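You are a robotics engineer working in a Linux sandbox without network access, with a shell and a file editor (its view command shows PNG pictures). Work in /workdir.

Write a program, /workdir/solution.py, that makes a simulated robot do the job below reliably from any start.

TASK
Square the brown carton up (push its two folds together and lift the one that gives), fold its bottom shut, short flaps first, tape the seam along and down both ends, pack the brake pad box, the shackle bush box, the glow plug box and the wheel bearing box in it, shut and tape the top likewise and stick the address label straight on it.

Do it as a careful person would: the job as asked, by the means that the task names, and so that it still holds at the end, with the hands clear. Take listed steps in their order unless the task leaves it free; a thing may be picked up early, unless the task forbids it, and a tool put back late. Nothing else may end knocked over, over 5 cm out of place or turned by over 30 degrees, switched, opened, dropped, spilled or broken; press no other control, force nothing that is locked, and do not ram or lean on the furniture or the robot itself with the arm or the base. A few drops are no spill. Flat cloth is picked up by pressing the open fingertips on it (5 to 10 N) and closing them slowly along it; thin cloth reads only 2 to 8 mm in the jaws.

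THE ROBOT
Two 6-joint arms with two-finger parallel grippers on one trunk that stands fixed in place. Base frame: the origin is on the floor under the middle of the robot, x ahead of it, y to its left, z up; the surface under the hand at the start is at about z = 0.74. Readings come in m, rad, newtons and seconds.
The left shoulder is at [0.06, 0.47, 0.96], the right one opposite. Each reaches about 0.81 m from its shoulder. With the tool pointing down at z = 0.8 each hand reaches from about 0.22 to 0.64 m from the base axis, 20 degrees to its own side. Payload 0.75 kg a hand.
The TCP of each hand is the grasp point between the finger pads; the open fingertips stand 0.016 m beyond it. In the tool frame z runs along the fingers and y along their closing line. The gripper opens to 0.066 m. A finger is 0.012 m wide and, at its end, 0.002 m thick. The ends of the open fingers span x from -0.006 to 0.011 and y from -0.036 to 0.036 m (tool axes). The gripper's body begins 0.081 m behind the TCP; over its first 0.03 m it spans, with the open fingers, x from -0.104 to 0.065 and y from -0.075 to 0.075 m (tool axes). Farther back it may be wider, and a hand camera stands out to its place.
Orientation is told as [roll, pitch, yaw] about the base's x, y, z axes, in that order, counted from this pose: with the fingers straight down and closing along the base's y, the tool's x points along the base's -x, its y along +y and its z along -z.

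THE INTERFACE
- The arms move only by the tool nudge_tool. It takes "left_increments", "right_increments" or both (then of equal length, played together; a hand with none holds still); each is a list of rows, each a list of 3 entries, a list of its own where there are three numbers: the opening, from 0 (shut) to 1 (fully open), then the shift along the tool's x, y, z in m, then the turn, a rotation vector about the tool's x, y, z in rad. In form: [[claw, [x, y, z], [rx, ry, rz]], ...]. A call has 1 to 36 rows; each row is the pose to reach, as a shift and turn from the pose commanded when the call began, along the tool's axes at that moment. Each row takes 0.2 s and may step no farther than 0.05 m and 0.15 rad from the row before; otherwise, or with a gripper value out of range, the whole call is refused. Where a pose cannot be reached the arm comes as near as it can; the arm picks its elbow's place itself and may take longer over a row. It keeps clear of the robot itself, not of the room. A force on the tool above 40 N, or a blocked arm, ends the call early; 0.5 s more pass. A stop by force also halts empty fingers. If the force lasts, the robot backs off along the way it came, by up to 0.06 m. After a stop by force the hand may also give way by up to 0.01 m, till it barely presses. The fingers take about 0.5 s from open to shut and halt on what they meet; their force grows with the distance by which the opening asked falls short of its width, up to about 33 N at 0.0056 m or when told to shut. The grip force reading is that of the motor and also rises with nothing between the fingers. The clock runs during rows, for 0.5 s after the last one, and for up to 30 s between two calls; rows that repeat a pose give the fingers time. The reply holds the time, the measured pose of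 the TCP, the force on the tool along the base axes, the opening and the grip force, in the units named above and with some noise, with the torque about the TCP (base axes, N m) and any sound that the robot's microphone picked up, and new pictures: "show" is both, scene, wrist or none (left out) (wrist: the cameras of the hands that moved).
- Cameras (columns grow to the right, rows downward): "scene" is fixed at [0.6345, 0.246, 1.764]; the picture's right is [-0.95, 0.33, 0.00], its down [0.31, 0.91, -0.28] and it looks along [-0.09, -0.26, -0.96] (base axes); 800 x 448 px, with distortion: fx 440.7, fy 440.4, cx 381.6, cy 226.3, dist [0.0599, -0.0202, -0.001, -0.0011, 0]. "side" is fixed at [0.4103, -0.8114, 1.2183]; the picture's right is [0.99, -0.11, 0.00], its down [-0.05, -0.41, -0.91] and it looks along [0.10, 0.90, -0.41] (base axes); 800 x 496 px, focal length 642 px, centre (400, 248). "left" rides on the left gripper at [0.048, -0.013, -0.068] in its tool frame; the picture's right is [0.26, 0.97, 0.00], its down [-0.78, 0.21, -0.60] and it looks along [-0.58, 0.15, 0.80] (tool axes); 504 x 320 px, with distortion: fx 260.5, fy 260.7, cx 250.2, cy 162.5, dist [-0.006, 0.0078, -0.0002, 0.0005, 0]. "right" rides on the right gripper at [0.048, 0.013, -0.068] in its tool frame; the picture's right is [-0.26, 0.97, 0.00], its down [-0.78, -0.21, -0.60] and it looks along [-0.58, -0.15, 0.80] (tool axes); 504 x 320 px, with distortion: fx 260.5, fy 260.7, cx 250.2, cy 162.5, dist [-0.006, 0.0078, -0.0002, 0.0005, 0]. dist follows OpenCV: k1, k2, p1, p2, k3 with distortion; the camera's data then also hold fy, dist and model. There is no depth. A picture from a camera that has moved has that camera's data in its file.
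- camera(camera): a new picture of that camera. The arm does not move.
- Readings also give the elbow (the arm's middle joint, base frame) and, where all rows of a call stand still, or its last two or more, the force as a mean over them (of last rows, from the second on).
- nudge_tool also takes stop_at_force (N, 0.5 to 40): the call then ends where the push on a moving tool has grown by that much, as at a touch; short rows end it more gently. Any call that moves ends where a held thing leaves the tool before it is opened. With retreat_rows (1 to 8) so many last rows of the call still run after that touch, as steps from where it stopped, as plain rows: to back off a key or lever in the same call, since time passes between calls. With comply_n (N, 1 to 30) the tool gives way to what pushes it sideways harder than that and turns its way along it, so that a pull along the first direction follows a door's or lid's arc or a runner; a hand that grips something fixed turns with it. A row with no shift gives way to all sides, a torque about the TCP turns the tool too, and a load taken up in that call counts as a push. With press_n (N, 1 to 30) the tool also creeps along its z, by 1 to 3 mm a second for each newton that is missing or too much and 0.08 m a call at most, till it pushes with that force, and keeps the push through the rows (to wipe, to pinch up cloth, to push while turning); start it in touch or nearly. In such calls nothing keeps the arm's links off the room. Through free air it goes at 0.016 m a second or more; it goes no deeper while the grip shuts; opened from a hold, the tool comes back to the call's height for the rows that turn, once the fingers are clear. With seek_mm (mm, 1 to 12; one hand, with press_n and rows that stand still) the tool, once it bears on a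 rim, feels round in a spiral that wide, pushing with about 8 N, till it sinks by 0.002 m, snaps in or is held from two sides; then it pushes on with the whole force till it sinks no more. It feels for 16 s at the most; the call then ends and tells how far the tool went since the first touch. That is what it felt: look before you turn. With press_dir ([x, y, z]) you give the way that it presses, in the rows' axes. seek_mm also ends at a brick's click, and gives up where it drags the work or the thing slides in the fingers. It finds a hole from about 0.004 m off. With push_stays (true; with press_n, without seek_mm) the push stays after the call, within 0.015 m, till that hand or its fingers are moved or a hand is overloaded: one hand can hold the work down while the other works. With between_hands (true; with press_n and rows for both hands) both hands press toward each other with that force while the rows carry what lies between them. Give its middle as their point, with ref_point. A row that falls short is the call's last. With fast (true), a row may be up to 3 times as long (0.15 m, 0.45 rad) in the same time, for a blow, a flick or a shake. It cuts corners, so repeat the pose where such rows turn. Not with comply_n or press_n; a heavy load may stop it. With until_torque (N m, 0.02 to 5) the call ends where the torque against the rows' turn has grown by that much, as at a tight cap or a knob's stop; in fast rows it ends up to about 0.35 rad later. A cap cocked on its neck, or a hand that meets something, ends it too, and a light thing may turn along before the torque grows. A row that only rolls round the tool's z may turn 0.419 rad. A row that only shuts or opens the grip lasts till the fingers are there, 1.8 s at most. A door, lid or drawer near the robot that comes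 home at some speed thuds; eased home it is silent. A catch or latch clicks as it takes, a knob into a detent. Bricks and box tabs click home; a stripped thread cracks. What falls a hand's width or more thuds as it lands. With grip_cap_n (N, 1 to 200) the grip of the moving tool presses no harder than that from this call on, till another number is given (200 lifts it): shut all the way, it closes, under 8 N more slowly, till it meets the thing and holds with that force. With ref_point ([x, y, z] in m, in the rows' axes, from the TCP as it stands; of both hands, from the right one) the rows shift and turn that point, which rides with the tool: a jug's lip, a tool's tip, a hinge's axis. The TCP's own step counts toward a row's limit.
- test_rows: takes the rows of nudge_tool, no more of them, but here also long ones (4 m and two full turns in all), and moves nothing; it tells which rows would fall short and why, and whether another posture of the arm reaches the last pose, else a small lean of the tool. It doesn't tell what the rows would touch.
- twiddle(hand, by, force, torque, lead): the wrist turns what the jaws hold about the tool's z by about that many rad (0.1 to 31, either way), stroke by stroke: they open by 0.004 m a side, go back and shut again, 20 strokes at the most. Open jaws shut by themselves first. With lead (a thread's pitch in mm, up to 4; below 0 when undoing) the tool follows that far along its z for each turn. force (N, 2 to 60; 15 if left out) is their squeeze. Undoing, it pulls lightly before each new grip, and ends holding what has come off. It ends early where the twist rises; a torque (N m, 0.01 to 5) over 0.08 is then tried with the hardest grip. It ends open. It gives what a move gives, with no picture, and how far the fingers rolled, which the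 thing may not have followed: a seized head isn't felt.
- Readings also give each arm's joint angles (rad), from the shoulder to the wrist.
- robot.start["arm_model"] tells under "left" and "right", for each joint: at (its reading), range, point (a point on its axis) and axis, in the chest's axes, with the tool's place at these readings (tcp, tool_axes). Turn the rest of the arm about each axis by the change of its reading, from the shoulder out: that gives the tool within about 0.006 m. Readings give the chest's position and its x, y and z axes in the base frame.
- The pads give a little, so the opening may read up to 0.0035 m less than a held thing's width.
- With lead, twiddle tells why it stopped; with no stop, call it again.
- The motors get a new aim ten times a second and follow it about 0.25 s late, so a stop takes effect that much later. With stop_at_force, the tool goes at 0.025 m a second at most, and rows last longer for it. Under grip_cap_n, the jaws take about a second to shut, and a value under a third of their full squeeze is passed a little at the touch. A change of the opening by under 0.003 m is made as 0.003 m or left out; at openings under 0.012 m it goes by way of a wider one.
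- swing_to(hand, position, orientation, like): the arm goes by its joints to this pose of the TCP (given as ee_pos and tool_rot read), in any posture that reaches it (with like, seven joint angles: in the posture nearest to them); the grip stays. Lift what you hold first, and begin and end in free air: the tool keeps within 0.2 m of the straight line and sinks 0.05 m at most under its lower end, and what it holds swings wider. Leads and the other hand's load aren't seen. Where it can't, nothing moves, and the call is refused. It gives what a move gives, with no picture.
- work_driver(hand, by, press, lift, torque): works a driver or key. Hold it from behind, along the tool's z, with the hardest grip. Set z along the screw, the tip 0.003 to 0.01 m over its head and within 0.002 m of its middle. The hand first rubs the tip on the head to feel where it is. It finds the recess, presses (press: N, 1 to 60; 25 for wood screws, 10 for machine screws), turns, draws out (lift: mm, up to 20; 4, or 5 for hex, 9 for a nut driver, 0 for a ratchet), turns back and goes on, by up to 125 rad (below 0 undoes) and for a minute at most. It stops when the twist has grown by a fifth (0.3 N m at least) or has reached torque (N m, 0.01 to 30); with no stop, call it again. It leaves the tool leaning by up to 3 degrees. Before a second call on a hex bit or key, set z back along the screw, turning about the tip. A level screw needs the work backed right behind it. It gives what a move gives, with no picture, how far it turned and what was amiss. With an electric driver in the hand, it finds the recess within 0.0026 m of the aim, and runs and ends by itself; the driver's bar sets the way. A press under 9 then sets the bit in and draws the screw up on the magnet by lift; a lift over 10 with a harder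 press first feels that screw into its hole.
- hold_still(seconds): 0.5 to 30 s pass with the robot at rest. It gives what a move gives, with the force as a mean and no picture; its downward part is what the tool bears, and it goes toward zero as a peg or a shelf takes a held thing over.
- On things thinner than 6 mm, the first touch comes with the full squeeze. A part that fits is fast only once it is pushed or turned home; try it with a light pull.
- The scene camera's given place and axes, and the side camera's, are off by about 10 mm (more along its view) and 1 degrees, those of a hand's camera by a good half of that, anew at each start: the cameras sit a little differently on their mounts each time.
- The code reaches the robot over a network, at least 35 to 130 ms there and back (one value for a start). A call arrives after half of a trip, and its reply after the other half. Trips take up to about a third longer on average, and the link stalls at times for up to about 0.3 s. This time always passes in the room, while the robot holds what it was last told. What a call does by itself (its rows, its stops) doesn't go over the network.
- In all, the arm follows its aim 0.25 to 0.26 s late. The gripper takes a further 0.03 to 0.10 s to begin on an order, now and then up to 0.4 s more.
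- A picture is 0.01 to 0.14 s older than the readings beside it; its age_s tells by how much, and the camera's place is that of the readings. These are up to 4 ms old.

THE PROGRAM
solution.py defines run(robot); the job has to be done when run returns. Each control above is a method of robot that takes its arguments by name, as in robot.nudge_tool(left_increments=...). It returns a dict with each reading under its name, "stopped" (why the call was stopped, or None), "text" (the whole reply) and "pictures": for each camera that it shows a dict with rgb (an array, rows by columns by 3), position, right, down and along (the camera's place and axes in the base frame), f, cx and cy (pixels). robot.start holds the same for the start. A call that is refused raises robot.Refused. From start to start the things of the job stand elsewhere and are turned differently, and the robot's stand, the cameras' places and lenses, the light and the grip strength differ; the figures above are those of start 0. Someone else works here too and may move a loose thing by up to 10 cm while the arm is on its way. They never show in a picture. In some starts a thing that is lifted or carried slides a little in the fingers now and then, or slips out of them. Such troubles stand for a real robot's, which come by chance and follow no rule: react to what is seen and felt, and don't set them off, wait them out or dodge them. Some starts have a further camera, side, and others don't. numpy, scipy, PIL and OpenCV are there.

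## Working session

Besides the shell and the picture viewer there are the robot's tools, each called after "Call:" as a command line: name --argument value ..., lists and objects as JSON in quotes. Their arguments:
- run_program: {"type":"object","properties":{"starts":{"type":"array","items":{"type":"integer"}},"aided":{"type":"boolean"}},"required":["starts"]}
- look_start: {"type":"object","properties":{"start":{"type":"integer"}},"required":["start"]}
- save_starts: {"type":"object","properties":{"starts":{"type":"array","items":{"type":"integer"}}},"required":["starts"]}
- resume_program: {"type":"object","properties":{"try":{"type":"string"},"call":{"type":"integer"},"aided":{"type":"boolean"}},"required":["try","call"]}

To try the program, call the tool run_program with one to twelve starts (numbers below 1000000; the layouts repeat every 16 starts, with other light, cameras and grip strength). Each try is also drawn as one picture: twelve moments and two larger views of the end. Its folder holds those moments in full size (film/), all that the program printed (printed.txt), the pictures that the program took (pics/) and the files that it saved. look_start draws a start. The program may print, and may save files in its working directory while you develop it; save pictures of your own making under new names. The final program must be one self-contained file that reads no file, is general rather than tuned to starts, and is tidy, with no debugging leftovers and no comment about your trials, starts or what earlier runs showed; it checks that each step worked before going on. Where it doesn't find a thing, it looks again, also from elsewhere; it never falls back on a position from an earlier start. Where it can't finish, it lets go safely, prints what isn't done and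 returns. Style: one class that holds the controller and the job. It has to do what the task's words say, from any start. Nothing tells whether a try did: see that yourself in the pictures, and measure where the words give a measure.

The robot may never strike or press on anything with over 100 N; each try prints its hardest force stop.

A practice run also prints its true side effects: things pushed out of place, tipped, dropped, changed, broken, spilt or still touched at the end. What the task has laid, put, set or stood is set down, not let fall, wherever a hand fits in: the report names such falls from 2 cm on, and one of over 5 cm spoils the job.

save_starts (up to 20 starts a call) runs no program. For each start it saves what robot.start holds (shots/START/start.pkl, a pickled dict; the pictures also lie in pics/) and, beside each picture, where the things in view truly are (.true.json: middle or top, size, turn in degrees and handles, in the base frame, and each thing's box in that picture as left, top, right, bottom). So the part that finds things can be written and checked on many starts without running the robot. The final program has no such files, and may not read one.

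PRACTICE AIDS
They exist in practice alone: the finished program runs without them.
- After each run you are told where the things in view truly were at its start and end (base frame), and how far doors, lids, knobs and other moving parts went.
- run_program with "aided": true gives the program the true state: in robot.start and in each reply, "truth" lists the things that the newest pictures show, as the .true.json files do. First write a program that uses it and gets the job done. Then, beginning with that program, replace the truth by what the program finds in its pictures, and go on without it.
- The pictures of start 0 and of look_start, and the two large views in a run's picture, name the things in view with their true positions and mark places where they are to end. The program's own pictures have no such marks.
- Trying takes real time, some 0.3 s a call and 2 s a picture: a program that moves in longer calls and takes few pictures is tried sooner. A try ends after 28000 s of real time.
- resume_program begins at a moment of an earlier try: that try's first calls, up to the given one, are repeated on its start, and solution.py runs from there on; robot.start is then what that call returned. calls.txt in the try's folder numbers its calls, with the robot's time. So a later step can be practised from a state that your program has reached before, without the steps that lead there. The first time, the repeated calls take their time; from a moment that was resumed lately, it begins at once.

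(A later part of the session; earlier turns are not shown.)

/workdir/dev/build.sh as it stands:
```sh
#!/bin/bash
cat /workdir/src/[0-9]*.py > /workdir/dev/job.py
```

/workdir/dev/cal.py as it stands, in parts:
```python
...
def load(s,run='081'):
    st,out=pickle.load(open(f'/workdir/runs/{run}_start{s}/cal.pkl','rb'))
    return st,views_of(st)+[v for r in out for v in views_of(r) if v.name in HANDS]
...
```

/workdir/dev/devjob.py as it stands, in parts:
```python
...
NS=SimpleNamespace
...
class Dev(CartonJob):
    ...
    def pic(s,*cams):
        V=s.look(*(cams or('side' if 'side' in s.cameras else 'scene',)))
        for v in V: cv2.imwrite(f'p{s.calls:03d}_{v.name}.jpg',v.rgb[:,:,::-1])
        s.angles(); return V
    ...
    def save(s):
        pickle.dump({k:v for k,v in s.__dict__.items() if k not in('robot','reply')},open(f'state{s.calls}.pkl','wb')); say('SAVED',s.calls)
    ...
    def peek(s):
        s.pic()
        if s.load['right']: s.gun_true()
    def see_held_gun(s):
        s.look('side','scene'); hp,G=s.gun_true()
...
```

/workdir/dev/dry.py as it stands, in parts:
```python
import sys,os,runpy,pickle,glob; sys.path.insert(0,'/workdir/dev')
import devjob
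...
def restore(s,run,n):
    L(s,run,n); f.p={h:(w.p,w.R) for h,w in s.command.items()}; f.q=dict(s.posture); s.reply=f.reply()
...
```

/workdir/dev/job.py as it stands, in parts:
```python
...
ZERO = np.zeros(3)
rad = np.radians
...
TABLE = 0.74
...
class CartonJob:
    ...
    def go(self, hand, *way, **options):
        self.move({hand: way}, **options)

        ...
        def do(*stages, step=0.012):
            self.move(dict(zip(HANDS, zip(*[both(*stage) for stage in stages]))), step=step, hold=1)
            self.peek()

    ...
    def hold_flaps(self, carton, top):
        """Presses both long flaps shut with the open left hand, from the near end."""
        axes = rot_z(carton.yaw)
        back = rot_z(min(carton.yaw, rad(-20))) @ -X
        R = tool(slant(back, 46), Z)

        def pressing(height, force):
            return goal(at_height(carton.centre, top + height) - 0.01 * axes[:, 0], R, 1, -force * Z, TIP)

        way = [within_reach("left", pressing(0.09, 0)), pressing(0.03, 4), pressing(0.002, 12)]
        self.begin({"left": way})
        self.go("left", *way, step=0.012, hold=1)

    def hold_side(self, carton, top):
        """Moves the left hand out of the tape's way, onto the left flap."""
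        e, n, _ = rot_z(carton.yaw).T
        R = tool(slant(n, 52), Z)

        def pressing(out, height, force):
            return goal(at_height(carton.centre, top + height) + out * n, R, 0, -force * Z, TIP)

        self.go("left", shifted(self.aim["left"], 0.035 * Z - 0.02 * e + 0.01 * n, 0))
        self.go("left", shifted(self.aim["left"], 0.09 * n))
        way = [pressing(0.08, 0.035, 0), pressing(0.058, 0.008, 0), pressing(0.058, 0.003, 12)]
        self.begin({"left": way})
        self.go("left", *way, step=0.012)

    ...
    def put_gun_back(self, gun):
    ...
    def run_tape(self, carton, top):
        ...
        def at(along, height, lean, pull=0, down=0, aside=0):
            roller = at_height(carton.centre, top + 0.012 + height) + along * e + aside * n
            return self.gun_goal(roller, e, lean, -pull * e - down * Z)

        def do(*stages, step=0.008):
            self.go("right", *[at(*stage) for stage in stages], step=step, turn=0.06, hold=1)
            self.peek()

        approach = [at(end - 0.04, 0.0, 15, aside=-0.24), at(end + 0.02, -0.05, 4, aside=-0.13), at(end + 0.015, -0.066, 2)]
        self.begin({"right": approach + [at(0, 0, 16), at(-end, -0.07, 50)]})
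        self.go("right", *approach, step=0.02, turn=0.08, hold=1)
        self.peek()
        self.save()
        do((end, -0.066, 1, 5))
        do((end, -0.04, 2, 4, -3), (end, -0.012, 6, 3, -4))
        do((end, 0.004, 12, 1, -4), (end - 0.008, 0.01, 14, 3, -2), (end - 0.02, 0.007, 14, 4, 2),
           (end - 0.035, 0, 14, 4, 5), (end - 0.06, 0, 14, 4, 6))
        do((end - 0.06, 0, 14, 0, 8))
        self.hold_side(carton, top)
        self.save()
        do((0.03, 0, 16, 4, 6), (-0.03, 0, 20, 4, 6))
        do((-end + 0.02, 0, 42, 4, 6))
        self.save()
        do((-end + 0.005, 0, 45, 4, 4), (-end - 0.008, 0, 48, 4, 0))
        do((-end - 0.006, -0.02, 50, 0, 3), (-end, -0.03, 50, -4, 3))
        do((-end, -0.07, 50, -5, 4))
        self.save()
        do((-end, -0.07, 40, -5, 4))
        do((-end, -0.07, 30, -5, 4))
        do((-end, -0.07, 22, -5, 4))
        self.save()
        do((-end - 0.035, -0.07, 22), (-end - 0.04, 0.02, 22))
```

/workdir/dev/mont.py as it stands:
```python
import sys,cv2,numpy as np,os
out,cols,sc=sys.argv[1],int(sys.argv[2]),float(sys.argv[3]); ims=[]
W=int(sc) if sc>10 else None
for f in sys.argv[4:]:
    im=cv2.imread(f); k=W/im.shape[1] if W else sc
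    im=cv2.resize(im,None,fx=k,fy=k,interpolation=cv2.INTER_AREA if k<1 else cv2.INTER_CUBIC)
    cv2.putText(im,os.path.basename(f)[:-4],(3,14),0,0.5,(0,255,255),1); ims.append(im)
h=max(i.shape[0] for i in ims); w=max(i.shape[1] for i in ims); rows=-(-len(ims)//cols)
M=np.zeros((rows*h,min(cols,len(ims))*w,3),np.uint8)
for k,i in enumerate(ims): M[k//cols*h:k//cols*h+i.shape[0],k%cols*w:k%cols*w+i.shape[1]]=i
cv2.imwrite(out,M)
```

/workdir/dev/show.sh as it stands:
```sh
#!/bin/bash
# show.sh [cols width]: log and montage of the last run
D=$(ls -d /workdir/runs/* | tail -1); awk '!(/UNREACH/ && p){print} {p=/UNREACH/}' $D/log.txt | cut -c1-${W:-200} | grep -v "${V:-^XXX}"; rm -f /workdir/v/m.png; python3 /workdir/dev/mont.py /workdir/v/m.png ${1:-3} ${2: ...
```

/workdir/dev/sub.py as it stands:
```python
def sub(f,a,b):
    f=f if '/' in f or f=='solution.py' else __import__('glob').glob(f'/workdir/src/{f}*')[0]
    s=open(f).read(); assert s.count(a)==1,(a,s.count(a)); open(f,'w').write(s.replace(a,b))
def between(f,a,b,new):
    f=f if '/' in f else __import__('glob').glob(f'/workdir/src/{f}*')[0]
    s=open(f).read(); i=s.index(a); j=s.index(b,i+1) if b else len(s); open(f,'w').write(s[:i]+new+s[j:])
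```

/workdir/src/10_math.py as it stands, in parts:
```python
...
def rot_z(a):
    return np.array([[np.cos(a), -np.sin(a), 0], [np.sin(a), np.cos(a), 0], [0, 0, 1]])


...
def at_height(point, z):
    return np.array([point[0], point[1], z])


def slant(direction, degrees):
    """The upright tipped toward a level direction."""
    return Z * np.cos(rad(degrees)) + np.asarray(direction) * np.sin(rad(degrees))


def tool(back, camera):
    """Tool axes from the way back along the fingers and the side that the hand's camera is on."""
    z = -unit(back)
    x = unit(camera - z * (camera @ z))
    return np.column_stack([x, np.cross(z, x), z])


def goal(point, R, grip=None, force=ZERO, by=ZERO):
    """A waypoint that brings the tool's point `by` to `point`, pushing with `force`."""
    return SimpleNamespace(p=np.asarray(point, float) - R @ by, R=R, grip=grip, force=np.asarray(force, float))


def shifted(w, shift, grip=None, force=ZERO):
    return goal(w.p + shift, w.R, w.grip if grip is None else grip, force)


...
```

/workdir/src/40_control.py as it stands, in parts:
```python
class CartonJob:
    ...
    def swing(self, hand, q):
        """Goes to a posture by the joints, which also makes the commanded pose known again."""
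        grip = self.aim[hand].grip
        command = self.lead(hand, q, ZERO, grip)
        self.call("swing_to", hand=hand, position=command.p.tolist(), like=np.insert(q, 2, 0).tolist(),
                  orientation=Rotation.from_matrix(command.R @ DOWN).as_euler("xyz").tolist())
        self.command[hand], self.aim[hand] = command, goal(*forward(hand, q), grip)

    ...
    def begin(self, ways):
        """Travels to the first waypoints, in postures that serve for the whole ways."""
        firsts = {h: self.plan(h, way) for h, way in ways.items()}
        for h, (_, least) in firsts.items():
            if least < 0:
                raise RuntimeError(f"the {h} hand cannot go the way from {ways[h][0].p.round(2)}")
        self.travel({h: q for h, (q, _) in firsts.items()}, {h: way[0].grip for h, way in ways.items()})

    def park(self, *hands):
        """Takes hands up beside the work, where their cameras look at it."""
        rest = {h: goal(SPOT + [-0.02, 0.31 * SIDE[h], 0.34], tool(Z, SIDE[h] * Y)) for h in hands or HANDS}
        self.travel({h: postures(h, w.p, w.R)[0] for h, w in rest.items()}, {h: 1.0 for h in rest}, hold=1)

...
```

View /workdir/v/m.png

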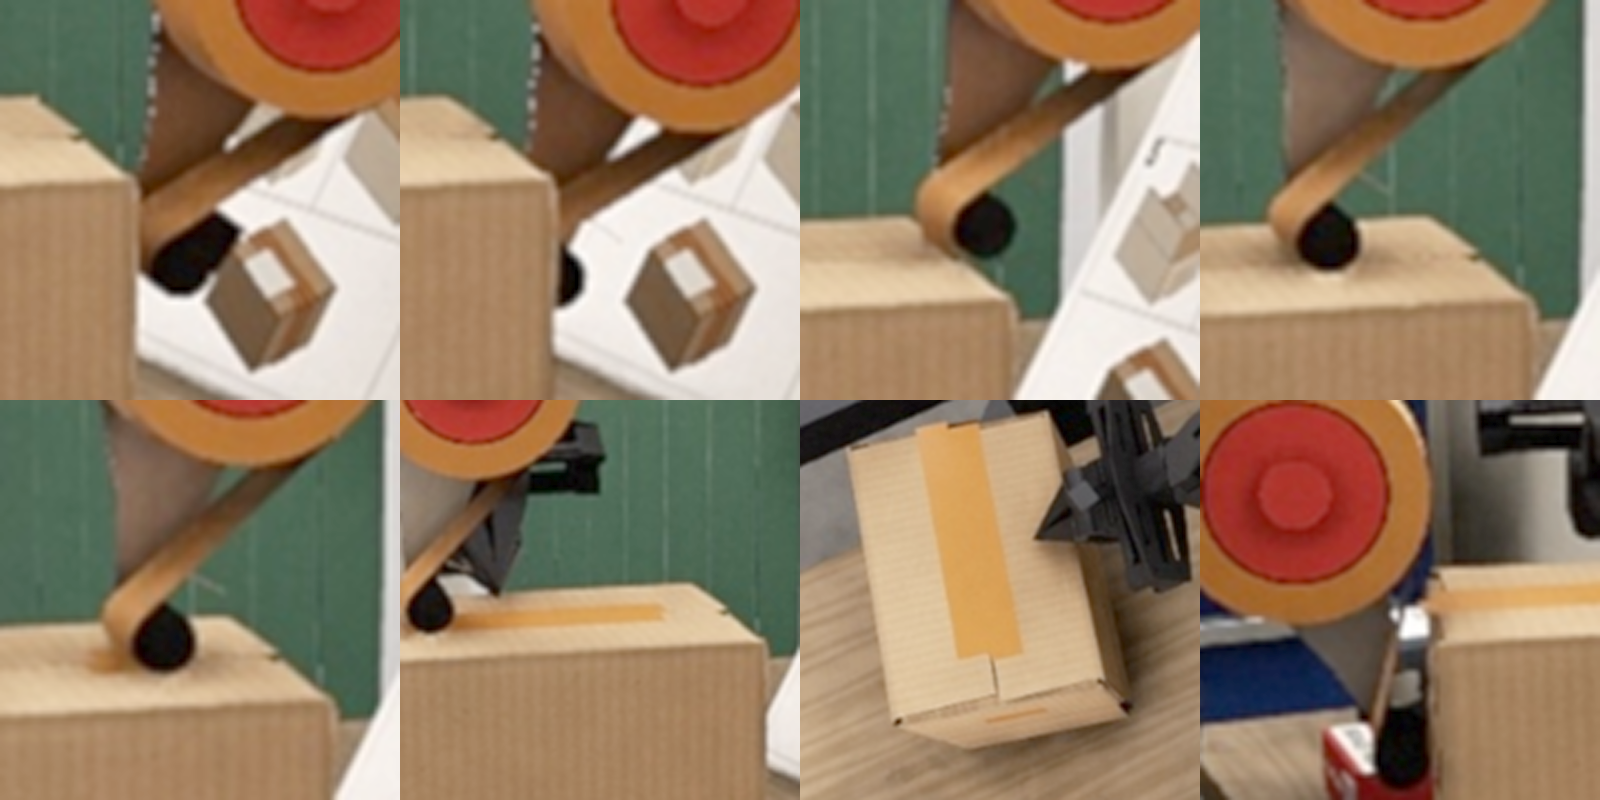

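```bash
cd /workdir; python3 - <<'E'
import sys; sys.path.insert(0,'/workdir/dev')
from sub import *
between('64','        do((end, -0.066, 1, 5))','        do((-end, -0.07, 40','''        do((end, -0.066, 1, 8))
        do((end, -0.04, 2, 8, -1), (end, -0.012, 4, 8, -2))
        do((end - 0.002, -0.005, 6, 6, 0), (end - 0.006, -0.002, 8, 5, 3), (end - 0.012, 0, 10, 3, 7), (end - 0.03, 0, 12, 2, 10))
        do((end - 0.06, 0, 14, 2, 10))
        self.hold_side(carton, top)
        self.save()
        do((0.03, 0, 16, 2, 10), (-0.03, 0, 20, 2, 10))
        do((-end + 0.025, 0, 42, 1, 10))
        self.save()
        do((-end + 0.012, 0, 45, 0, 8), (-end + 0.004, -0.003, 48, 0, 3), (-end, -0.012, 50, -4, 1), (-end, -0.025, 50, -7, 1))
        do((-end, -0.07, 50, -7, 2))
        self.save()
''')
between('64','        do((-end, -0.07, 40','        self.save()\n        do((-end - 0.035','''        do((-end, -0.07, 40, -7, 2))
        do((-end, -0.07, 30, -7, 2))
''')
sub('64',"(-end - 0.035, -0.07, 22), (-end - 0.04, 0.02, 22)","(-end - 0.035, -0.07, 30), (-end - 0.04, 0.02, 22)")
sub('64',"pressing(0.002, 12)","pressing(0.002, 18)")
sub('64',"pressing(0.058, 0.003, 12)","pressing(0.058, 0.003, 18)")
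E
cat > solution.py <<'E'
import sys; sys.path.insert(0,'/workdir/dev')
from devjob import *
def run(robot):
    j=Dev(robot); j.restore('087',149); c=NS(centre=np.array([0.387,-0.140,TABLE]),yaw=rad(-13.3))
    j.swing('right',j.posture['right']); j.go('left',shifted(j.aim['left'],ZERO,None,-18*Z))
    j.run_tape(c,0.9185); j.pic('scene'); j.save()
    j.put_gun_back(j.lying); j.go('left',shifted(j.aim['left'],0.06*Z+0.04*Y)); j.park(); j.pic('scene'); j.save()
E
bash dev/build.sh; python3 dev/dry.py
```

```text
dry ok 76
```

Call:
resume_program --try "087_start12" --call 149 --aided true

```text
start 12: the program ran to its end; ended at 351 s after 43 calls; force stops 0; side effects: none; picture: runs/088_start12/film.png
truly, at the start (base frame, m): brown carton middle [0.455, -0.025, 0.742], turned -90.0 degrees; brake pad box middle [0.33, 0.177, 0.759], turned -94.0 degrees; brown carton inside top [0.41, -0.025, 0.818], turned -90.0 degrees; shackle bush box middle [0.678, 0.224, 0.76], turned 68.0 degrees; glow plug box middle [0.415, 0.177, 0.752], turned -91.0 degrees; wheel bearing box middle [0.542, 0.268, 0.751], turned 94.0 degrees; address label middle [0.39, 0.317, 0.815], turned -90.0 degrees; brown carton front bottom flap middle [0.366, -0.025, 0.742], turned to 0.0 degrees (shut 90.0, open 0.0); brown carton left bottom flap middle [0.37, 0.01, 0.748], turned to 0.0 degrees (shut 90.0, open 0.0); brown carton back bottom flap middle [0.366, -0.175, 0.751], turned to 0.0 degrees (shut 90.0, open 0.0); brown carton left wall middle [0.455, 0.01, 0.748], turned to 2.0 degrees (shut 90.0, open 0.0); brown carton back wall middle [0.455, -0.175, 0.751], turned to 178.0 degrees (shut 90.0, open 0.0); brown carton right bottom flap middle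 [0.37, -0.21, 0.744], turned to -0.0 degrees (shut 90.0, open 0.0); brown carton right wall middle [0.455, -0.21, 0.744], turned to 2.0 degrees (shut 90.0, open 0.0); brown carton left top flap middle [0.54, 0.01, 0.748], turned to 0.0 degrees (shut 90.0, open 0.0); brown carton front top flap middle [0.544, -0.025, 0.742], turned to 0.0 degrees (shut 90.0, open 0.0)
truly, at the end (base frame, m): brown carton middle [0.281, -0.183, 0.866], turned -17.0 degrees; brake pad box middle [0.33, 0.177, 0.759], turned -94.0 degrees; brown carton inside top [0.304, -0.11, 0.911], turned -17.0 degrees; shackle bush box middle [0.678, 0.224, 0.76], turned 68.0 degrees; glow plug box middle [0.415, 0.177, 0.752], turned -91.0 degrees; wheel bearing box middle [0.542, 0.268, 0.751], turned 94.0 degrees; address label middle [0.39, 0.317, 0.815], turned -90.0 degrees; brown carton back bottom flap middle [0.322, -0.075, 0.917], turned to 90.3 degrees (shut 90.0, open 0.0); brown carton back wall middle [0.333, -0.039, 0.866], turned to 92.6 degrees (shut 90.0, open 0.0); seventeen millimetre socket middle [0.317, -0.479, 0.76], turned -90.0 degrees; brown carton left bottom flap middle [0.236, -0.091, 0.913], turned to 90.0 degrees (shut 90.0, open 0.0); fifteen millimetre socket middle [0.317, -0.535, 0.76], turned -90.0 degrees; label feeder middle [0.416, 0.317, 0.777], turned -90.0 degrees; red tape gun middle [0.466, -0.384, 0.769], turned 0.0 degrees; brown carton right bottom flap middle [0.378, -0.131, 0.913], turned to 90.0 degrees (shut 90.0, open 0.0); brown carton front bottom flap middle [0.293, -0.147, 0.917], turned to 90.2 degrees (shut 90.0, open 0.0)
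truly, parts that move: brown carton front bottom flap turns from 90 (shut) to 0 (open) degrees: 0 at the start, 0 to 90.4 on the way, 90.2 at the end; brown carton left bottom flap turns from 90 (shut) to 0 (open) degrees: 0 at the start, 0 to 90.1 on the way, 90 at the end; brown carton back bottom flap turns from 90 (shut) to 0 (open) degrees: 0 at the start, 0 to 90.3 on the way, 90.3 at the end; brown carton left wall turns from 90 (shut) to 0 (open) degrees: 2 at the start, 2 to 87.4 on the way, 87.4 at the end; brown carton back wall turns from 90 (shut) to 0 (open) degrees: 178 at the start, 92.6 to 178 on the way, 92.6 at the end; brown carton right bottom flap turns from 90 (shut) to 0 (open) degrees: -0 at the start, -0 to 90.4 on the way, 90 at the end; brown carton right wall turns from 90 (shut) to 0 (open) degrees: 2 at the start, 2 to 87.4 on the way, 87.4 at the end; brown carton left top flap turns from 90 (shut) to 0 (open) degrees: 0 at the start, 0 to 0 on the way, 0 at the end
```

```bash
cd /workdir; V="xxx" W=150 bash dev/show.sh 4 400 | sed 's/long.*shear/sh/; s/in tool.* d / d /'
```

```text
151 t271 run l:[0.365,-0.137,0.932] e[1,-5,3] F[3,-10,25] o0.066
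152 t275 run_tape r:[0.396,-0.383,1.132] e[0,1,-2] F[4,-1,0] o0.022
153 t279 run_tape r:[0.547,-0.174,1.066] e[-2,1,-2] F[-9,-4,-8] o0.022
     carton [ 0.387 -0.14   0.866] sh 87.4 bb=90 fb=90 lb=90 rb=90 ft=1 res 0.001
     roller [ 0.518 -0.177  0.862] gz [-0.22 -0.98  0.02] lean 2  d 52.5 gx.y 0.007 hp [-0.015  0.001 -0.029]
SAVED 154
155 t280 run_tape r:[0.533,-0.166,1.062] e[-5,6,-5] F[16,2,-2] o0.022
     carton [ 0.387 -0.14   0.866] sh 87.4 bb=90 fb=90 lb=90 rb=90 ft=1 res 0.001
     roller [ 0.507 -0.17   0.858] gz [-0.24 -0.97  0.02] lean 3  d 52.4 gx.y -0.079 hp [-0.014  0.005 -0.029]
157 t283 run_tape r:[0.521,-0.159,1.126] e[-7,10,3] F[5,-1,-5] o0.023 heard: rip, rip
     carton [ 0.387 -0.14   0.866] sh 87.4 bb=90 fb=90 lb=90 rb=90 ft=1 res 0.001
     roller [ 0.509 -0.159  0.92 ] gz [-0.29 -0.96 -0.02] lean 7  d 52.9 gx.y -0.096 hp [-0.014  0.005 -0.029]
159 t286 run_tape r:[0.482,-0.165,1.115] e[12,-9,-20] F[14,3,-1] o0.023 heard: rip
     carton [ 0.387 -0.14   0.866] sh 87.4 bb=90 fb=90 lb=90 rb=90 ft=1 res 0.001
     roller [ 0.5   -0.188  0.911] gz [-0.25 -0.97  0.05] lean 16  d 53.0 gx.y -0.083 hp [-0.013  0.004 -0.03 ]
161 t288 run_tape r:[0.45,-0.162,1.115] e[15,-14,-20] F[15,2,-2] o0.023
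     carton [ 0.365 -0.134  0.866] sh 87.4 bb=90 fb=90 lb=90 rb=90 ft=1 res 0.001
     roller [ 0.479 -0.188  0.912] gz [-0.27 -0.96  0.05] lean 20  d 52.8 gx.y -0.093 hp [-0.013  0.004 -0.029]
163 t290 hold_side l:[0.348,-0.119,0.965] e[2,-1,2] F[4,-13,1] o0.000
164 t291 hold_side l:[0.369,-0.032,0.965] e[2,-2,2] F[2,-9,-1] o0.000
166 t300 hold_side l:[0.41,-0.05,0.962] e[1,-3,2] F[-6,5,-1] o0.000
167 t302 hold_side l:[0.405,-0.073,0.931] e[1,-4,3] F[2,-1,22] o0.000
SAVED 167
168 t306 run_tape r:[0.321,-0.12,1.13] e[-1,0,-2] F[4,2,8] o0.023 heard: rip
     carton [ 0.307 -0.111  0.866] sh 87.4 bb=90 fb=90 lb=90 rb=90 bt=2 rt=-0 res 0.001
     roller [ 0.372 -0.14   0.93 ] gz [-0.23 -0.97  0.  ] lean 25  d 53.1 gx.y -0.099 hp [-0.012  0.005 -0.028]
170 t311 run_tape r:[0.18,-0.089,1.096] e[-3,-1,-7] F[2,0,6] o0.023 heard: rip
     carton [ 0.307 -0.111  0.866] sh 87.4 bb=90 fb=90 lb=90 rb=90 bt=2 rt=-0 res 0.001
     roller [ 0.297 -0.128  0.93 ] gz [-0.25 -0.97 -0.  ] lean 46  d 53.1 gx.y -0.095 hp [-0.012  0.003 -0.029]
SAVED 171
172 t314 run_tape r:[0.151,-0.078,1.071] e[15,-1,10] F[0,1,5] o0.022
     carton [ 0.307 -0.111  0.866] sh 87.4 bb=90 fb=90 lb=90 rb=90 bt=2 rt=-0 res 0.001
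     roller [ 0.296 -0.124  0.93 ] gz [-0.23 -0.97  0.02] lean 56  d 52.8 gx.y -0.029 hp [-0.012  0.    -0.029]
174 t317 run_tape r:[0.154,-0.076,1.034] e[18,1,18] F[-1,4,12] o0.026 heard: rip
     carton [ 0.307 -0.111  0.866] sh 87.4 bb=90 fb=90 lb=90 rb=90 bt=2 rt=-0 res 0.001
     roller [ 0.32  -0.148  0.932] gz [-0.19 -0.94  0.28] lean 69  d 47.9 gx.y -0.186 hp [-0.013  0.004 -0.028]
SAVED 175
176 t319 run_tape r:[0.184,-0.084,1.063] e[20,-1,26] F[-2,0,8] o0.027
     carton [ 0.307 -0.111  0.866] sh 87.4 bb=90 fb=90 lb=90 rb=90 bt=2 rt=-0 res 0.001
     roller [ 0.333 -0.149  0.933] gz [-0.13 -0.96  0.26] lean 59  d 48.4 gx.y -0.201 hp [-0.013  0.005 -0.028]
178 t321 run_tape r:[0.217,-0.092,1.084] e[21,-1,32] F[-2,0,10] o0.027
     carton [ 0.307 -0.111  0.866] sh 87.4 bb=90 fb=90 lb=90 rb=90 bt=2 rt=-0 res 0.001
     roller [ 0.346 -0.151  0.933] gz [-0.07 -0.96  0.26] lean 51  d 47.4 gx.y -0.211 hp [-0.013  0.005 -0.028]
SAVED 179
180 t325 run_tape r:[0.185,-0.089,1.151] e[1,-1,0] F[-2,-1,-8] o0.022 heard: snap
     carton [ 0.307 -0.111  0.866] sh 87.4 bb=90 fb=90 lb=90 rb=90 bt=2 rt=-0 res 0.001
     roller [ 0.216 -0.148  0.95 ] gz [-0.26 -0.95  0.17] lean 23  d 42.8 gx.y 0.016 hp [-0.01  -0.002 -0.027]
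     carton [ 0.307 -0.111  0.866] sh 87.4 bb=90 fb=90 lb=90 rb=90 bt=2 rt=-0 res 0.001
SAVED 182
183 t332 put_gun_back r:[0.42,-0.394,1.095] e[0,0,-1] F[-7,-1,-8] o0.022
184 t334 put_gun_back r:[0.517,-0.398,0.965] e[-2,-1,-1] F[-8,-1,-6] o0.022
185 t335 put_gun_back r:[0.519,-0.399,0.927] e[0,-2,0] F[0,0,-2] o0.022
186 t340 put_gun_back r:[0.405,-0.401,0.767] e[-2,0,-2] F[1,0,0] o0.022
187 t342 put_gun_back r:[0.404,-0.401,0.766] e[-3,0,-3] F[2,0,0] o0.050
188 t343 put_gun_back r:[0.406,-0.399,0.89] e[-1,1,1] F[0,-1,-3] o0.050
189 t344 run l:[0.405,-0.03,0.987] e[2,-1,-1] F[6,-6,0] o0.000
191 t351 park l:[0.363,0.174,1.08] e[-2,-1,0] F[5,-5,1] o0.066 r:[0.365,-0.444,1.081] e[0,1,1] F[1,0,-2] o0.066
     carton [ 0.307 -0.111  0.866] sh 87.4 bb=90 fb=90 lb=90 rb=90 res 0.001
SAVED 192
```

View /workdir/v/m.png

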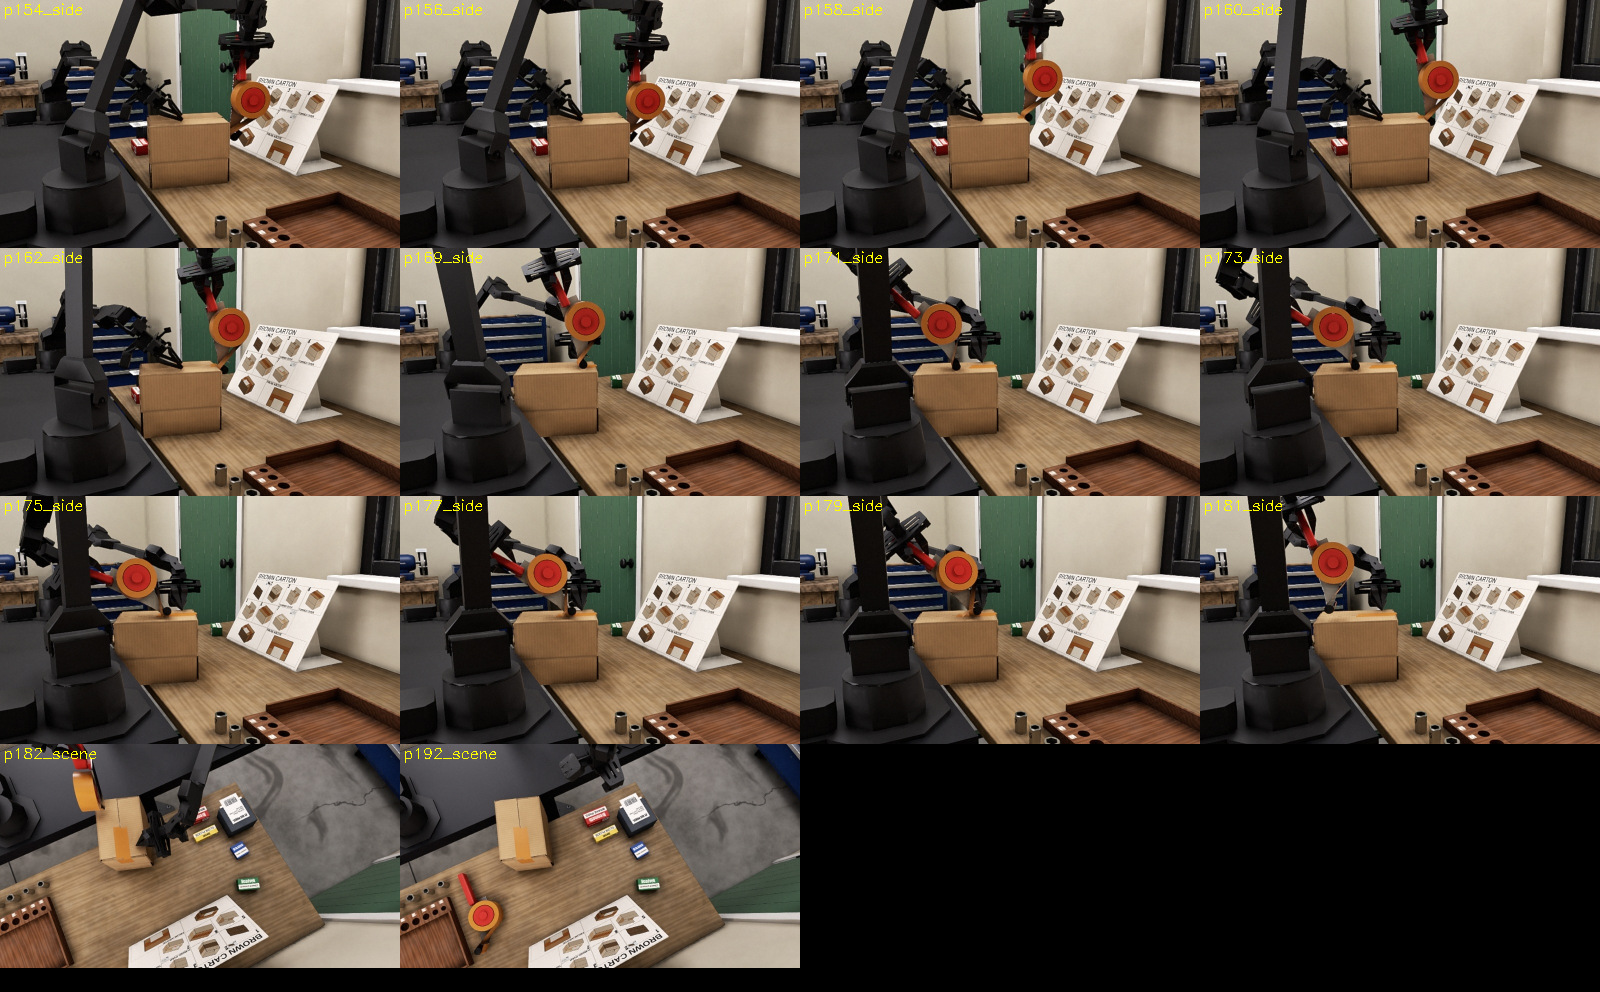

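```bash
cd /workdir; python3 - <<'E'
import sys; sys.path.insert(0,'/workdir/dev')
from sub import *
between('64','        do((end, -0.066, 1, 8))',None,'''        do((end, -0.066, -5, 8))
        do((end, -0.04, -3, 8, -1), (end, -0.012, 0, 7, -2), (end - 0.002, 0.008, 4, 4, -2))
        do((end - 0.02, 0.014, 8, 2, 0), (end - 0.04, 0.008, 12, 2, 1), (end - 0.045, 0, 12, 2, 10))
        do((end - 0.07, 0, 14, 2, 10))
        self.hold_side(carton, top)
        self.save()
        do((0.02, 0, 16, 2, 10), (-0.04, 0, 20, 2, 10), (-end + 0.01, 0, 44, 1, 10))
        do((-end - 0.012, 0.002, 47, 1, 3), (-end - 0.032, 0, 50, 1, 0))
        do((-end - 0.024, -0.02, 52, 0, 1), (-end, -0.028, 54, -8, 1))
        do((-end, -0.07, 54, -8, 2))
        self.save()
        do((-end, -0.07, 42, -7, 2))
        do((-end, -0.07, 32, -7, 2))
        do((-end - 0.045, -0.07, 32), (-end - 0.05, 0.02, 22))
''')
sub('64',"at(end + 0.02, -0.05, 4, aside=-0.13), at(end + 0.015, -0.066, 2)]","at(end + 0.02, -0.05, 2, aside=-0.13), at(end + 0.015, -0.066, -5)]")
sub('/workdir/dev/devjob.py',"        s.pic()\n        if s.load","        s.pic()\n        if s.load")
E
bash dev/build.sh; python3 dev/dry.py
```

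```text
dry ok 80
```

Call:
resume_program --try "087_start12" --call 149 --aided true

```text
start 12: the program ran to its end; ended at 355 s after 44 calls; force stops 0; side effects: none; picture: runs/089_start12/film.png
truly, at the start (base frame, m): brown carton middle [0.455, -0.025, 0.742], turned -90.0 degrees; brake pad box middle [0.33, 0.177, 0.759], turned -94.0 degrees; brown carton inside top [0.41, -0.025, 0.818], turned -90.0 degrees; shackle bush box middle [0.678, 0.224, 0.76], turned 68.0 degrees; glow plug box middle [0.415, 0.177, 0.752], turned -91.0 degrees; wheel bearing box middle [0.542, 0.268, 0.751], turned 94.0 degrees; address label middle [0.39, 0.317, 0.815], turned -90.0 degrees; brown carton front bottom flap middle [0.366, -0.025, 0.742], turned to 0.0 degrees (shut 90.0, open 0.0); brown carton left bottom flap middle [0.37, 0.01, 0.748], turned to 0.0 degrees (shut 90.0, open 0.0); brown carton back bottom flap middle [0.366, -0.175, 0.751], turned to 0.0 degrees (shut 90.0, open 0.0); brown carton left wall middle [0.455, 0.01, 0.748], turned to 2.0 degrees (shut 90.0, open 0.0); brown carton back wall middle [0.455, -0.175, 0.751], turned to 178.0 degrees (shut 90.0, open 0.0); brown carton right bottom flap middle [0.37, -0.21, 0.744], turned to -0.0 degrees (shut 90.0, open 0.0); brown carton right wall middle [0.455, -0.21, 0.744], turned to 2.0 degrees (shut 90.0, open 0.0); brown carton left top flap middle [0.54, 0.01, 0.748], turned to 0.0 degrees (shut 90.0, open 0.0); brown carton front top flap middle [0.544, -0.025, 0.742], turned to 0.0 degrees (shut 90.0, open 0.0)
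truly, at the end (base frame, m): brown carton middle [0.367, -0.214, 0.866], turned -13.0 degrees; brake pad box middle [0.33, 0.177, 0.759], turned -94.0 degrees; brown carton inside top [0.384, -0.139, 0.911], turned -13.0 degrees; shackle bush box middle [0.678, 0.224, 0.76], turned 68.0 degrees; glow plug box middle [0.415, 0.177, 0.752], turned -91.0 degrees; wheel bearing box middle [0.542, 0.268, 0.751], turned 94.0 degrees; address label middle [0.39, 0.317, 0.815], turned -90.0 degrees; brown carton front bottom flap middle [0.375, -0.176, 0.917], turned to 90.2 degrees (shut 90.0, open 0.0); brown carton back bottom flap middle [0.399, -0.103, 0.917], turned to 90.3 degrees (shut 90.0, open 0.0); brown carton back wall middle [0.408, -0.065, 0.866], turned to 92.6 degrees (shut 90.0, open 0.0); seventeen millimetre socket middle [0.317, -0.479, 0.76], turned -90.0 degrees; fifteen millimetre socket middle [0.317, -0.535, 0.76], turned -90.0 degrees; label feeder middle [0.416, 0.317, 0.777], turned -90.0 degrees; red tape gun middle [0.463, -0.385, 0.769], turned 0.0 degrees; brown carton left bottom flap middle [0.315, -0.124, 0.913], turned to 90.0 degrees (shut 90.0, open 0.0); brown carton right bottom flap middle [0.459, -0.155, 0.913], turned to 90.0 degrees (shut 90.0, open 0.0)
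truly, parts that move: brown carton front bottom flap turns from 90 (shut) to 0 (open) degrees: 0 at the start, 0 to 90.3 on the way, 90.2 at the end; brown carton left bottom flap turns from 90 (shut) to 0 (open) degrees: 0 at the start, 0 to 90.1 on the way, 90 at the end; brown carton back bottom flap turns from 90 (shut) to 0 (open) degrees: 0 at the start, 0 to 90.3 on the way, 90.3 at the end; brown carton left wall turns from 90 (shut) to 0 (open) degrees: 2 at the start, 2 to 87.5 on the way, 87.4 at the end; brown carton back wall turns from 90 (shut) to 0 (open) degrees: 178 at the start, 92.5 to 178 on the way, 92.6 at the end; brown carton right bottom flap turns from 90 (shut) to 0 (open) degrees: -0 at the start, -0 to 90.1 on the way, 90 at the end; brown carton right wall turns from 90 (shut) to 0 (open) degrees: 2 at the start, 2 to 87.5 on the way, 87.4 at the end; brown carton left top flap turns from 90 (shut) to 0 (open) degrees: 0 at the start, 0 to 0 on the way, 0 at the end
```

```bash
cd /workdir; V="hold_side\|put_gun" W=170 bash dev/show.sh 5 360 | sed 's/long.*//; s/gz.*lean/lean/; s/in tool.* d / d /; s/hp.*//' | awk '/carton/{if($0==p)next;p=$0}1'
```

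```text
151 t271 run l:[0.365,-0.137,0.932] e[1,-5,3] F[2,-9,25] o0.066
152 t275 run_tape r:[0.396,-0.384,1.132] e[0,1,-2] F[5,1,-1] o0.022
153 t279 run_tape r:[0.57,-0.178,1.062] e[-3,2,-1] F[-10,-5,-7] o0.022
     carton [ 0.387 -0.14   0.866] 
     roller [ 0.515 -0.175  0.865] lean -6  d 52.9 gx.y 0.017 
SAVED 154
155 t280 run_tape r:[0.553,-0.171,1.058] e[-6,5,-5] F[14,1,-4] o0.022
     roller [ 0.508 -0.171  0.857] lean -3  d 52.9 gx.y -0.078 
157 t284 run_tape r:[0.517,-0.157,1.139] e[-9,12,-3] F[6,3,-2] o0.022 heard: rip
     roller [ 0.489 -0.157  0.934] lean 2  d 52.9 gx.y -0.015 
159 t287 run_tape r:[0.452,-0.149,1.137] e[-4,4,2] F[5,3,10] o0.022 heard: rip
     roller [ 0.458 -0.157  0.93 ] lean 12  d 53.1 gx.y -0.006 
161 t289 run_tape r:[0.421,-0.142,1.136] e[-4,3,1] F[4,1,8] o0.022 heard: rip
     roller [ 0.434 -0.153  0.93 ] lean 14  d 52.8 gx.y -0.004 
SAVED 167
169 t312 run_tape r:[0.159,-0.084,1.091] e[-3,-1,-8] F[1,0,6] o0.023
     carton [ 0.387 -0.139  0.866] 
     roller [ 0.279 -0.124  0.929] lean 47  d 53.0 gx.y -0.082 
171 t315 run_tape r:[0.102,-0.068,1.086] e[-3,1,1] F[3,-4,-6] o0.022
     roller [ 0.23  -0.106  0.93 ] lean 49  d 53.0 gx.y 0.008 
173 t317 run_tape r:[0.129,-0.075,1.05] e[3,-1,2] F[-8,4,-2] o0.022 heard: rip
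     roller [ 0.258 -0.118  0.896] lean 50  d 52.3 gx.y 0.100 
175 t319 run_tape r:[0.132,-0.076,1.006] e[6,-2,0] F[-8,3,1] o0.023 heard: rip
     roller [ 0.259 -0.123  0.852] lean 50  d 51.7 gx.y 0.096 
SAVED 176
177 t322 run_tape r:[0.164,-0.083,1.032] e[6,-1,-1] F[-5,1,-8] o0.023 heard: snap
     roller [ 0.256 -0.122  0.853] lean 38  d 51.5 gx.y 0.117 
179 t324 run_tape r:[0.19,-0.088,1.055] e[1,1,5] F[-9,2,-3] o0.023
     roller [ 0.252 -0.117  0.861] lean 28  d 50.8 gx.y 0.108 
181 t329 run_tape r:[0.172,-0.085,1.147] e[-1,0,-4] F[-1,0,-8] o0.023
     roller [ 0.198 -0.103  0.944] lean 17  d 53.0 gx.y 0.096 
SAVED 183
190 t348 run l:[0.405,-0.028,0.99] e[1,0,2] F[6,-6,0] o0.000
192 t355 park l:[0.364,0.175,1.08] e[-1,0,0] F[6,-5,2] o0.066 r:[0.366,-0.443,1.081] e[1,2,1] F[0,0,-3] o0.066
     carton [ 0.387 -0.14   0.866] 
SAVED 193
```

View /workdir/v/m.png

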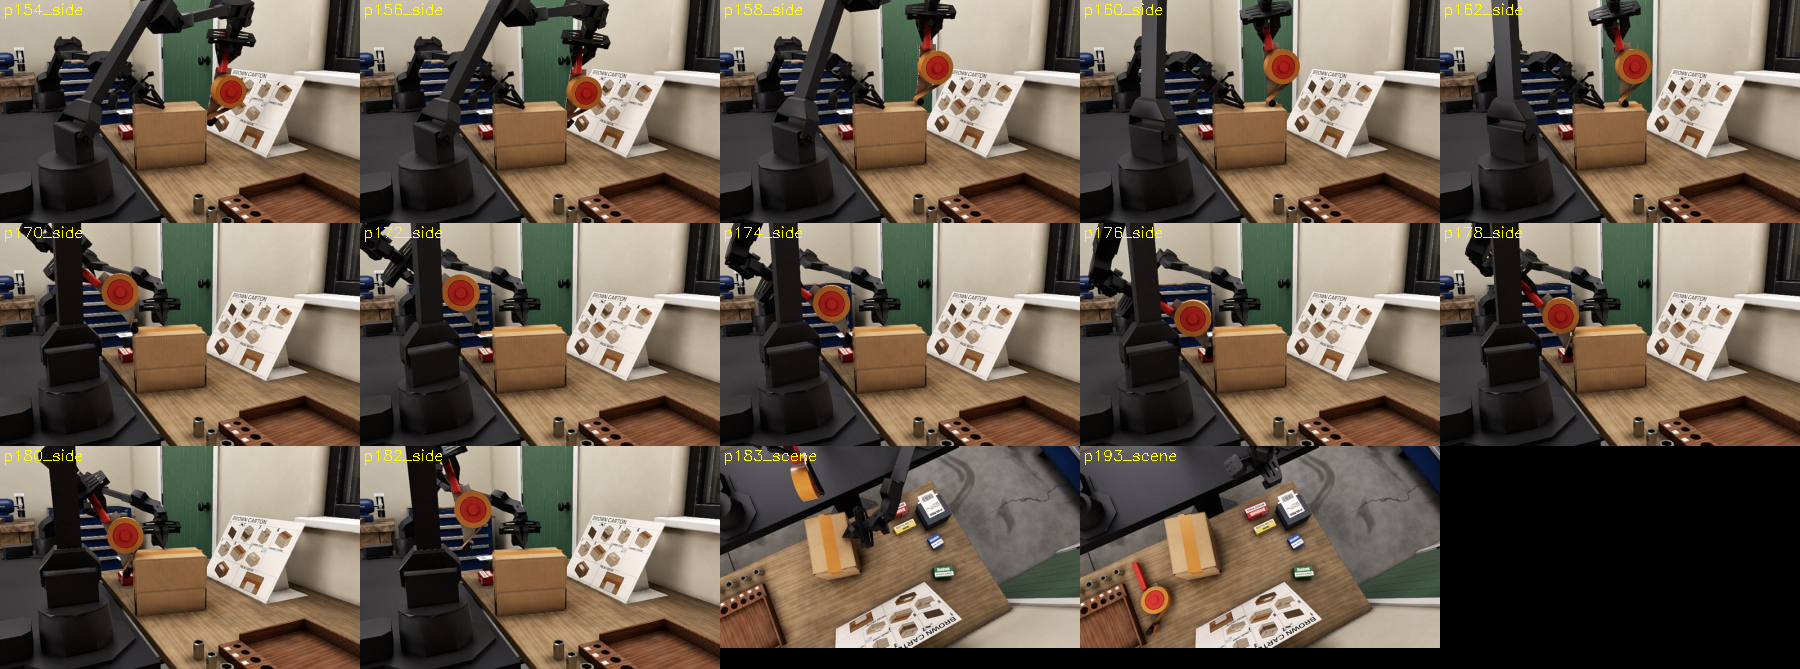

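```bash
cd /workdir; cat > dev/rect.py <<'E'
import sys,pickle,glob; sys.path.insert(0,'/workdir/dev')
from devjob import *
def proj(v,P):
    p,R=v.pose; L=(P-p)@R
    return cv2.projectPoints(L.reshape(-1,3),np.zeros(3),np.zeros(3),v.K,v.dist)[0].reshape(*P.shape[:-1],2).astype(np.float32)
def unfold(v,c,yaw,top,img=None,down=0.11):
    e,n,_=rot_z(yaw).T; s=np.arange(-0.113-down,0.113+down,0.001); t=np.arange(-0.09,0.09,0.001)
    P=at_height(c,top)+np.clip(s,-0.113,0.113)[None,:,None]*e-np.maximum(np.abs(s)-0.113,0)[None,:,None]*Z-t[:,None,None]*n
    im=cv2.remap(v.rgb if img is None else img,proj(v,P),None,cv2.INTER_CUBIC); im=cv2.resize(im,None,fx=2,fy=2)
    for k in (-0.163,-0.113,0.113,0.163): x=int((k+0.113+down)*2000); cv2.line(im,(x,0),(x,25),(0,0,255),1); cv2.line(im,(x,335),(x,360),(0,0,255),1)
    return im
if __name__=='__main__':
    v=[v for v in pickle.load(open('/workdir/runs/085_start12/rec135_inverted.pkl','rb'))['views'] if v.name=='scene'][0]
    ims=[unfold(v,np.array(eval(sys.argv[1])),rad(float(sys.argv[2])),float(sys.argv[3]),cv2.imread(f)) for f in sys.argv[4:]]
    cv2.imwrite('/workdir/v/m.png',np.vstack(ims))
E
python3 dev/rect.py '[0.387,-0.14,0]' -13.3 0.9185 runs/087_start12/p184_scene.jpg runs/089_start12/p193_scene.jpg
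```

```text
(no output)
```

View /workdir/v/m.png

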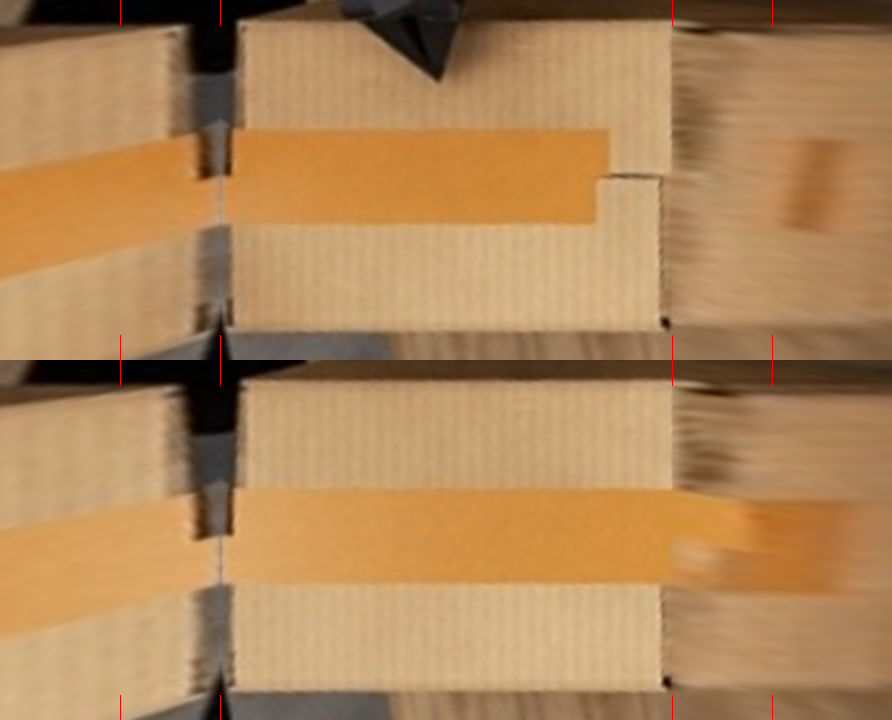

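```bash
cd /workdir; cat > solution.py <<'E'
import sys; sys.path.insert(0,'/workdir/dev')
from devjob import *
def run(robot):
    j=Dev(robot); j.restore('089',193); c=NS(centre=np.array([0.387,-0.140,TABLE]),yaw=rad(-13.3)); e,n,_=rot_z(c.yaw).T
    for s,cam in ((1,rot_z(0.1)@e),(-1,-e)):
        w=goal(at_height(c.centre,0.90)+s*0.17*e,tool(slant(s*e,8),cam),1)
        j.begin({'right':[shifted(w,0.08*Z),w]}); j.go('right',w); j.pic('right'); j.go('right',shifted(w,0.12*Z))
E
python3 dev/dry.py
```

```text
Traceback (most recent call last):
  File "/workdir/dev/dry.py", line 42, in <module>
    runpy.run_path('/workdir/solution.py')['run'](f); print('dry ok',round(f.t))
    ~~~~~~~~~~~~~~~~~~~~~~~~~~~~~~~~~~~~~~~~~~~~~^^^
  File "/workdir/solution.py", line 7, in run
    j.begin({'right':[shifted(w,0.08*Z),w]}); j.go('right',w); j.pic('right'); j.go('right',shifted(w,0.12*Z))
    ~~~~~~~^^^^^^^^^^^^^^^^^^^^^^^^^^^^^^^^^
  File "/workdir/dev/job.py", line 448, in begin
    raise RuntimeError(f"the {h} hand cannot go the way from {ways[h][0].p.round(2)}")
RuntimeError: the right hand cannot go the way from [ 0.55 -0.18  0.98]
```

Call:
resume_program --try "089_start12" --call 193 --aided true

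```text
start 12: the program crashed; ended at 355 s after 0 calls; force stops 0; side effects: none; picture: runs/090_start12/film.png
truly, at the start (base frame, m): brown carton middle [0.455, -0.025, 0.742], turned -90.0 degrees; brake pad box middle [0.33, 0.177, 0.759], turned -94.0 degrees; brown carton inside top [0.41, -0.025, 0.818], turned -90.0 degrees; shackle bush box middle [0.678, 0.224, 0.76], turned 68.0 degrees; glow plug box middle [0.415, 0.177, 0.752], turned -91.0 degrees; wheel bearing box middle [0.542, 0.268, 0.751], turned 94.0 degrees; address label middle [0.39, 0.317, 0.815], turned -90.0 degrees; brown carton front bottom flap middle [0.366, -0.025, 0.742], turned to 0.0 degrees (shut 90.0, open 0.0); brown carton left bottom flap middle [0.37, 0.01, 0.748], turned to 0.0 degrees (shut 90.0, open 0.0); brown carton back bottom flap middle [0.366, -0.175, 0.751], turned to 0.0 degrees (shut 90.0, open 0.0); brown carton left wall middle [0.455, 0.01, 0.748], turned to 2.0 degrees (shut 90.0, open 0.0); brown carton back wall middle [0.455, -0.175, 0.751], turned to 178.0 degrees (shut 90.0, open 0.0); brown carton right bottom flap middle [0.37, -0.21, 0.744], turned to -0.0 degrees (shut 90.0, open 0.0); brown carton right wall middle [0.455, -0.21, 0.744], turned to 2.0 degrees (shut 90.0, open 0.0); brown carton left top flap middle [0.54, 0.01, 0.748], turned to 0.0 degrees (shut 90.0, open 0.0); brown carton front top flap middle [0.544, -0.025, 0.742], turned to 0.0 degrees (shut 90.0, open 0.0)
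truly, at the end (base frame, m): brown carton middle [0.367, -0.214, 0.866], turned -13.0 degrees; brake pad box middle [0.33, 0.177, 0.759], turned -94.0 degrees; brown carton inside top [0.384, -0.139, 0.911], turned -13.0 degrees; shackle bush box middle [0.678, 0.224, 0.76], turned 68.0 degrees; glow plug box middle [0.415, 0.177, 0.752], turned -91.0 degrees; wheel bearing box middle [0.542, 0.268, 0.751], turned 94.0 degrees; address label middle [0.39, 0.317, 0.815], turned -90.0 degrees; brown carton front bottom flap middle [0.375, -0.176, 0.917], turned to 90.2 degrees (shut 90.0, open 0.0); brown carton back bottom flap middle [0.399, -0.103, 0.917], turned to 90.3 degrees (shut 90.0, open 0.0); brown carton back wall middle [0.408, -0.065, 0.866], turned to 92.6 degrees (shut 90.0, open 0.0); seventeen millimetre socket middle [0.317, -0.479, 0.76], turned -90.0 degrees; fifteen millimetre socket middle [0.317, -0.535, 0.76], turned -90.0 degrees; label feeder middle [0.416, 0.317, 0.777], turned -90.0 degrees; red tape gun middle [0.463, -0.385, 0.769], turned 0.0 degrees; brown carton left bottom flap middle [0.315, -0.124, 0.913], turned to 90.0 degrees (shut 90.0, open 0.0); brown carton right bottom flap middle [0.459, -0.155, 0.913], turned to 90.0 degrees (shut 90.0, open 0.0)
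truly, parts that move: brown carton front bottom flap turns from 90 (shut) to 0 (open) degrees: 0 at the start, 0 to 90.3 on the way, 90.2 at the end; brown carton left bottom flap turns from 90 (shut) to 0 (open) degrees: 0 at the start, 0 to 90.1 on the way, 90 at the end; brown carton back bottom flap turns from 90 (shut) to 0 (open) degrees: 0 at the start, 0 to 90.3 on the way, 90.3 at the end; brown carton left wall turns from 90 (shut) to 0 (open) degrees: 2 at the start, 2 to 87.5 on the way, 87.4 at the end; brown carton back wall turns from 90 (shut) to 0 (open) degrees: 178 at the start, 92.5 to 178 on the way, 92.6 at the end; brown carton right bottom flap turns from 90 (shut) to 0 (open) degrees: -0 at the start, -0 to 90.1 on the way, 90 at the end; brown carton right wall turns from 90 (shut) to 0 (open) degrees: 2 at the start, 2 to 87.5 on the way, 87.4 at the end; brown carton left top flap turns from 90 (shut) to 0 (open) degrees: 0 at the start, 0 to 0 on the way, 0 at the end
Traceback (most recent call last):
  File "solution.py", line 7, in run
    j.begin({'right':[shifted(w,0.08*Z),w]}); j.go('right',w); j.pic('right'); j.go('right',shifted(w,0.12*Z))
    ~~~~~~~^^^^^^^^^^^^^^^^^^^^^^^^^^^^^^^^^
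  File "/workdir/dev/job.py", line 448, in begin
    raise RuntimeError(f"the {h} hand cannot go the way from {ways[h][0].p.round(2)}")
RuntimeError: the right hand cannot go the way from [ 0.55 -0.18  0.98]
```

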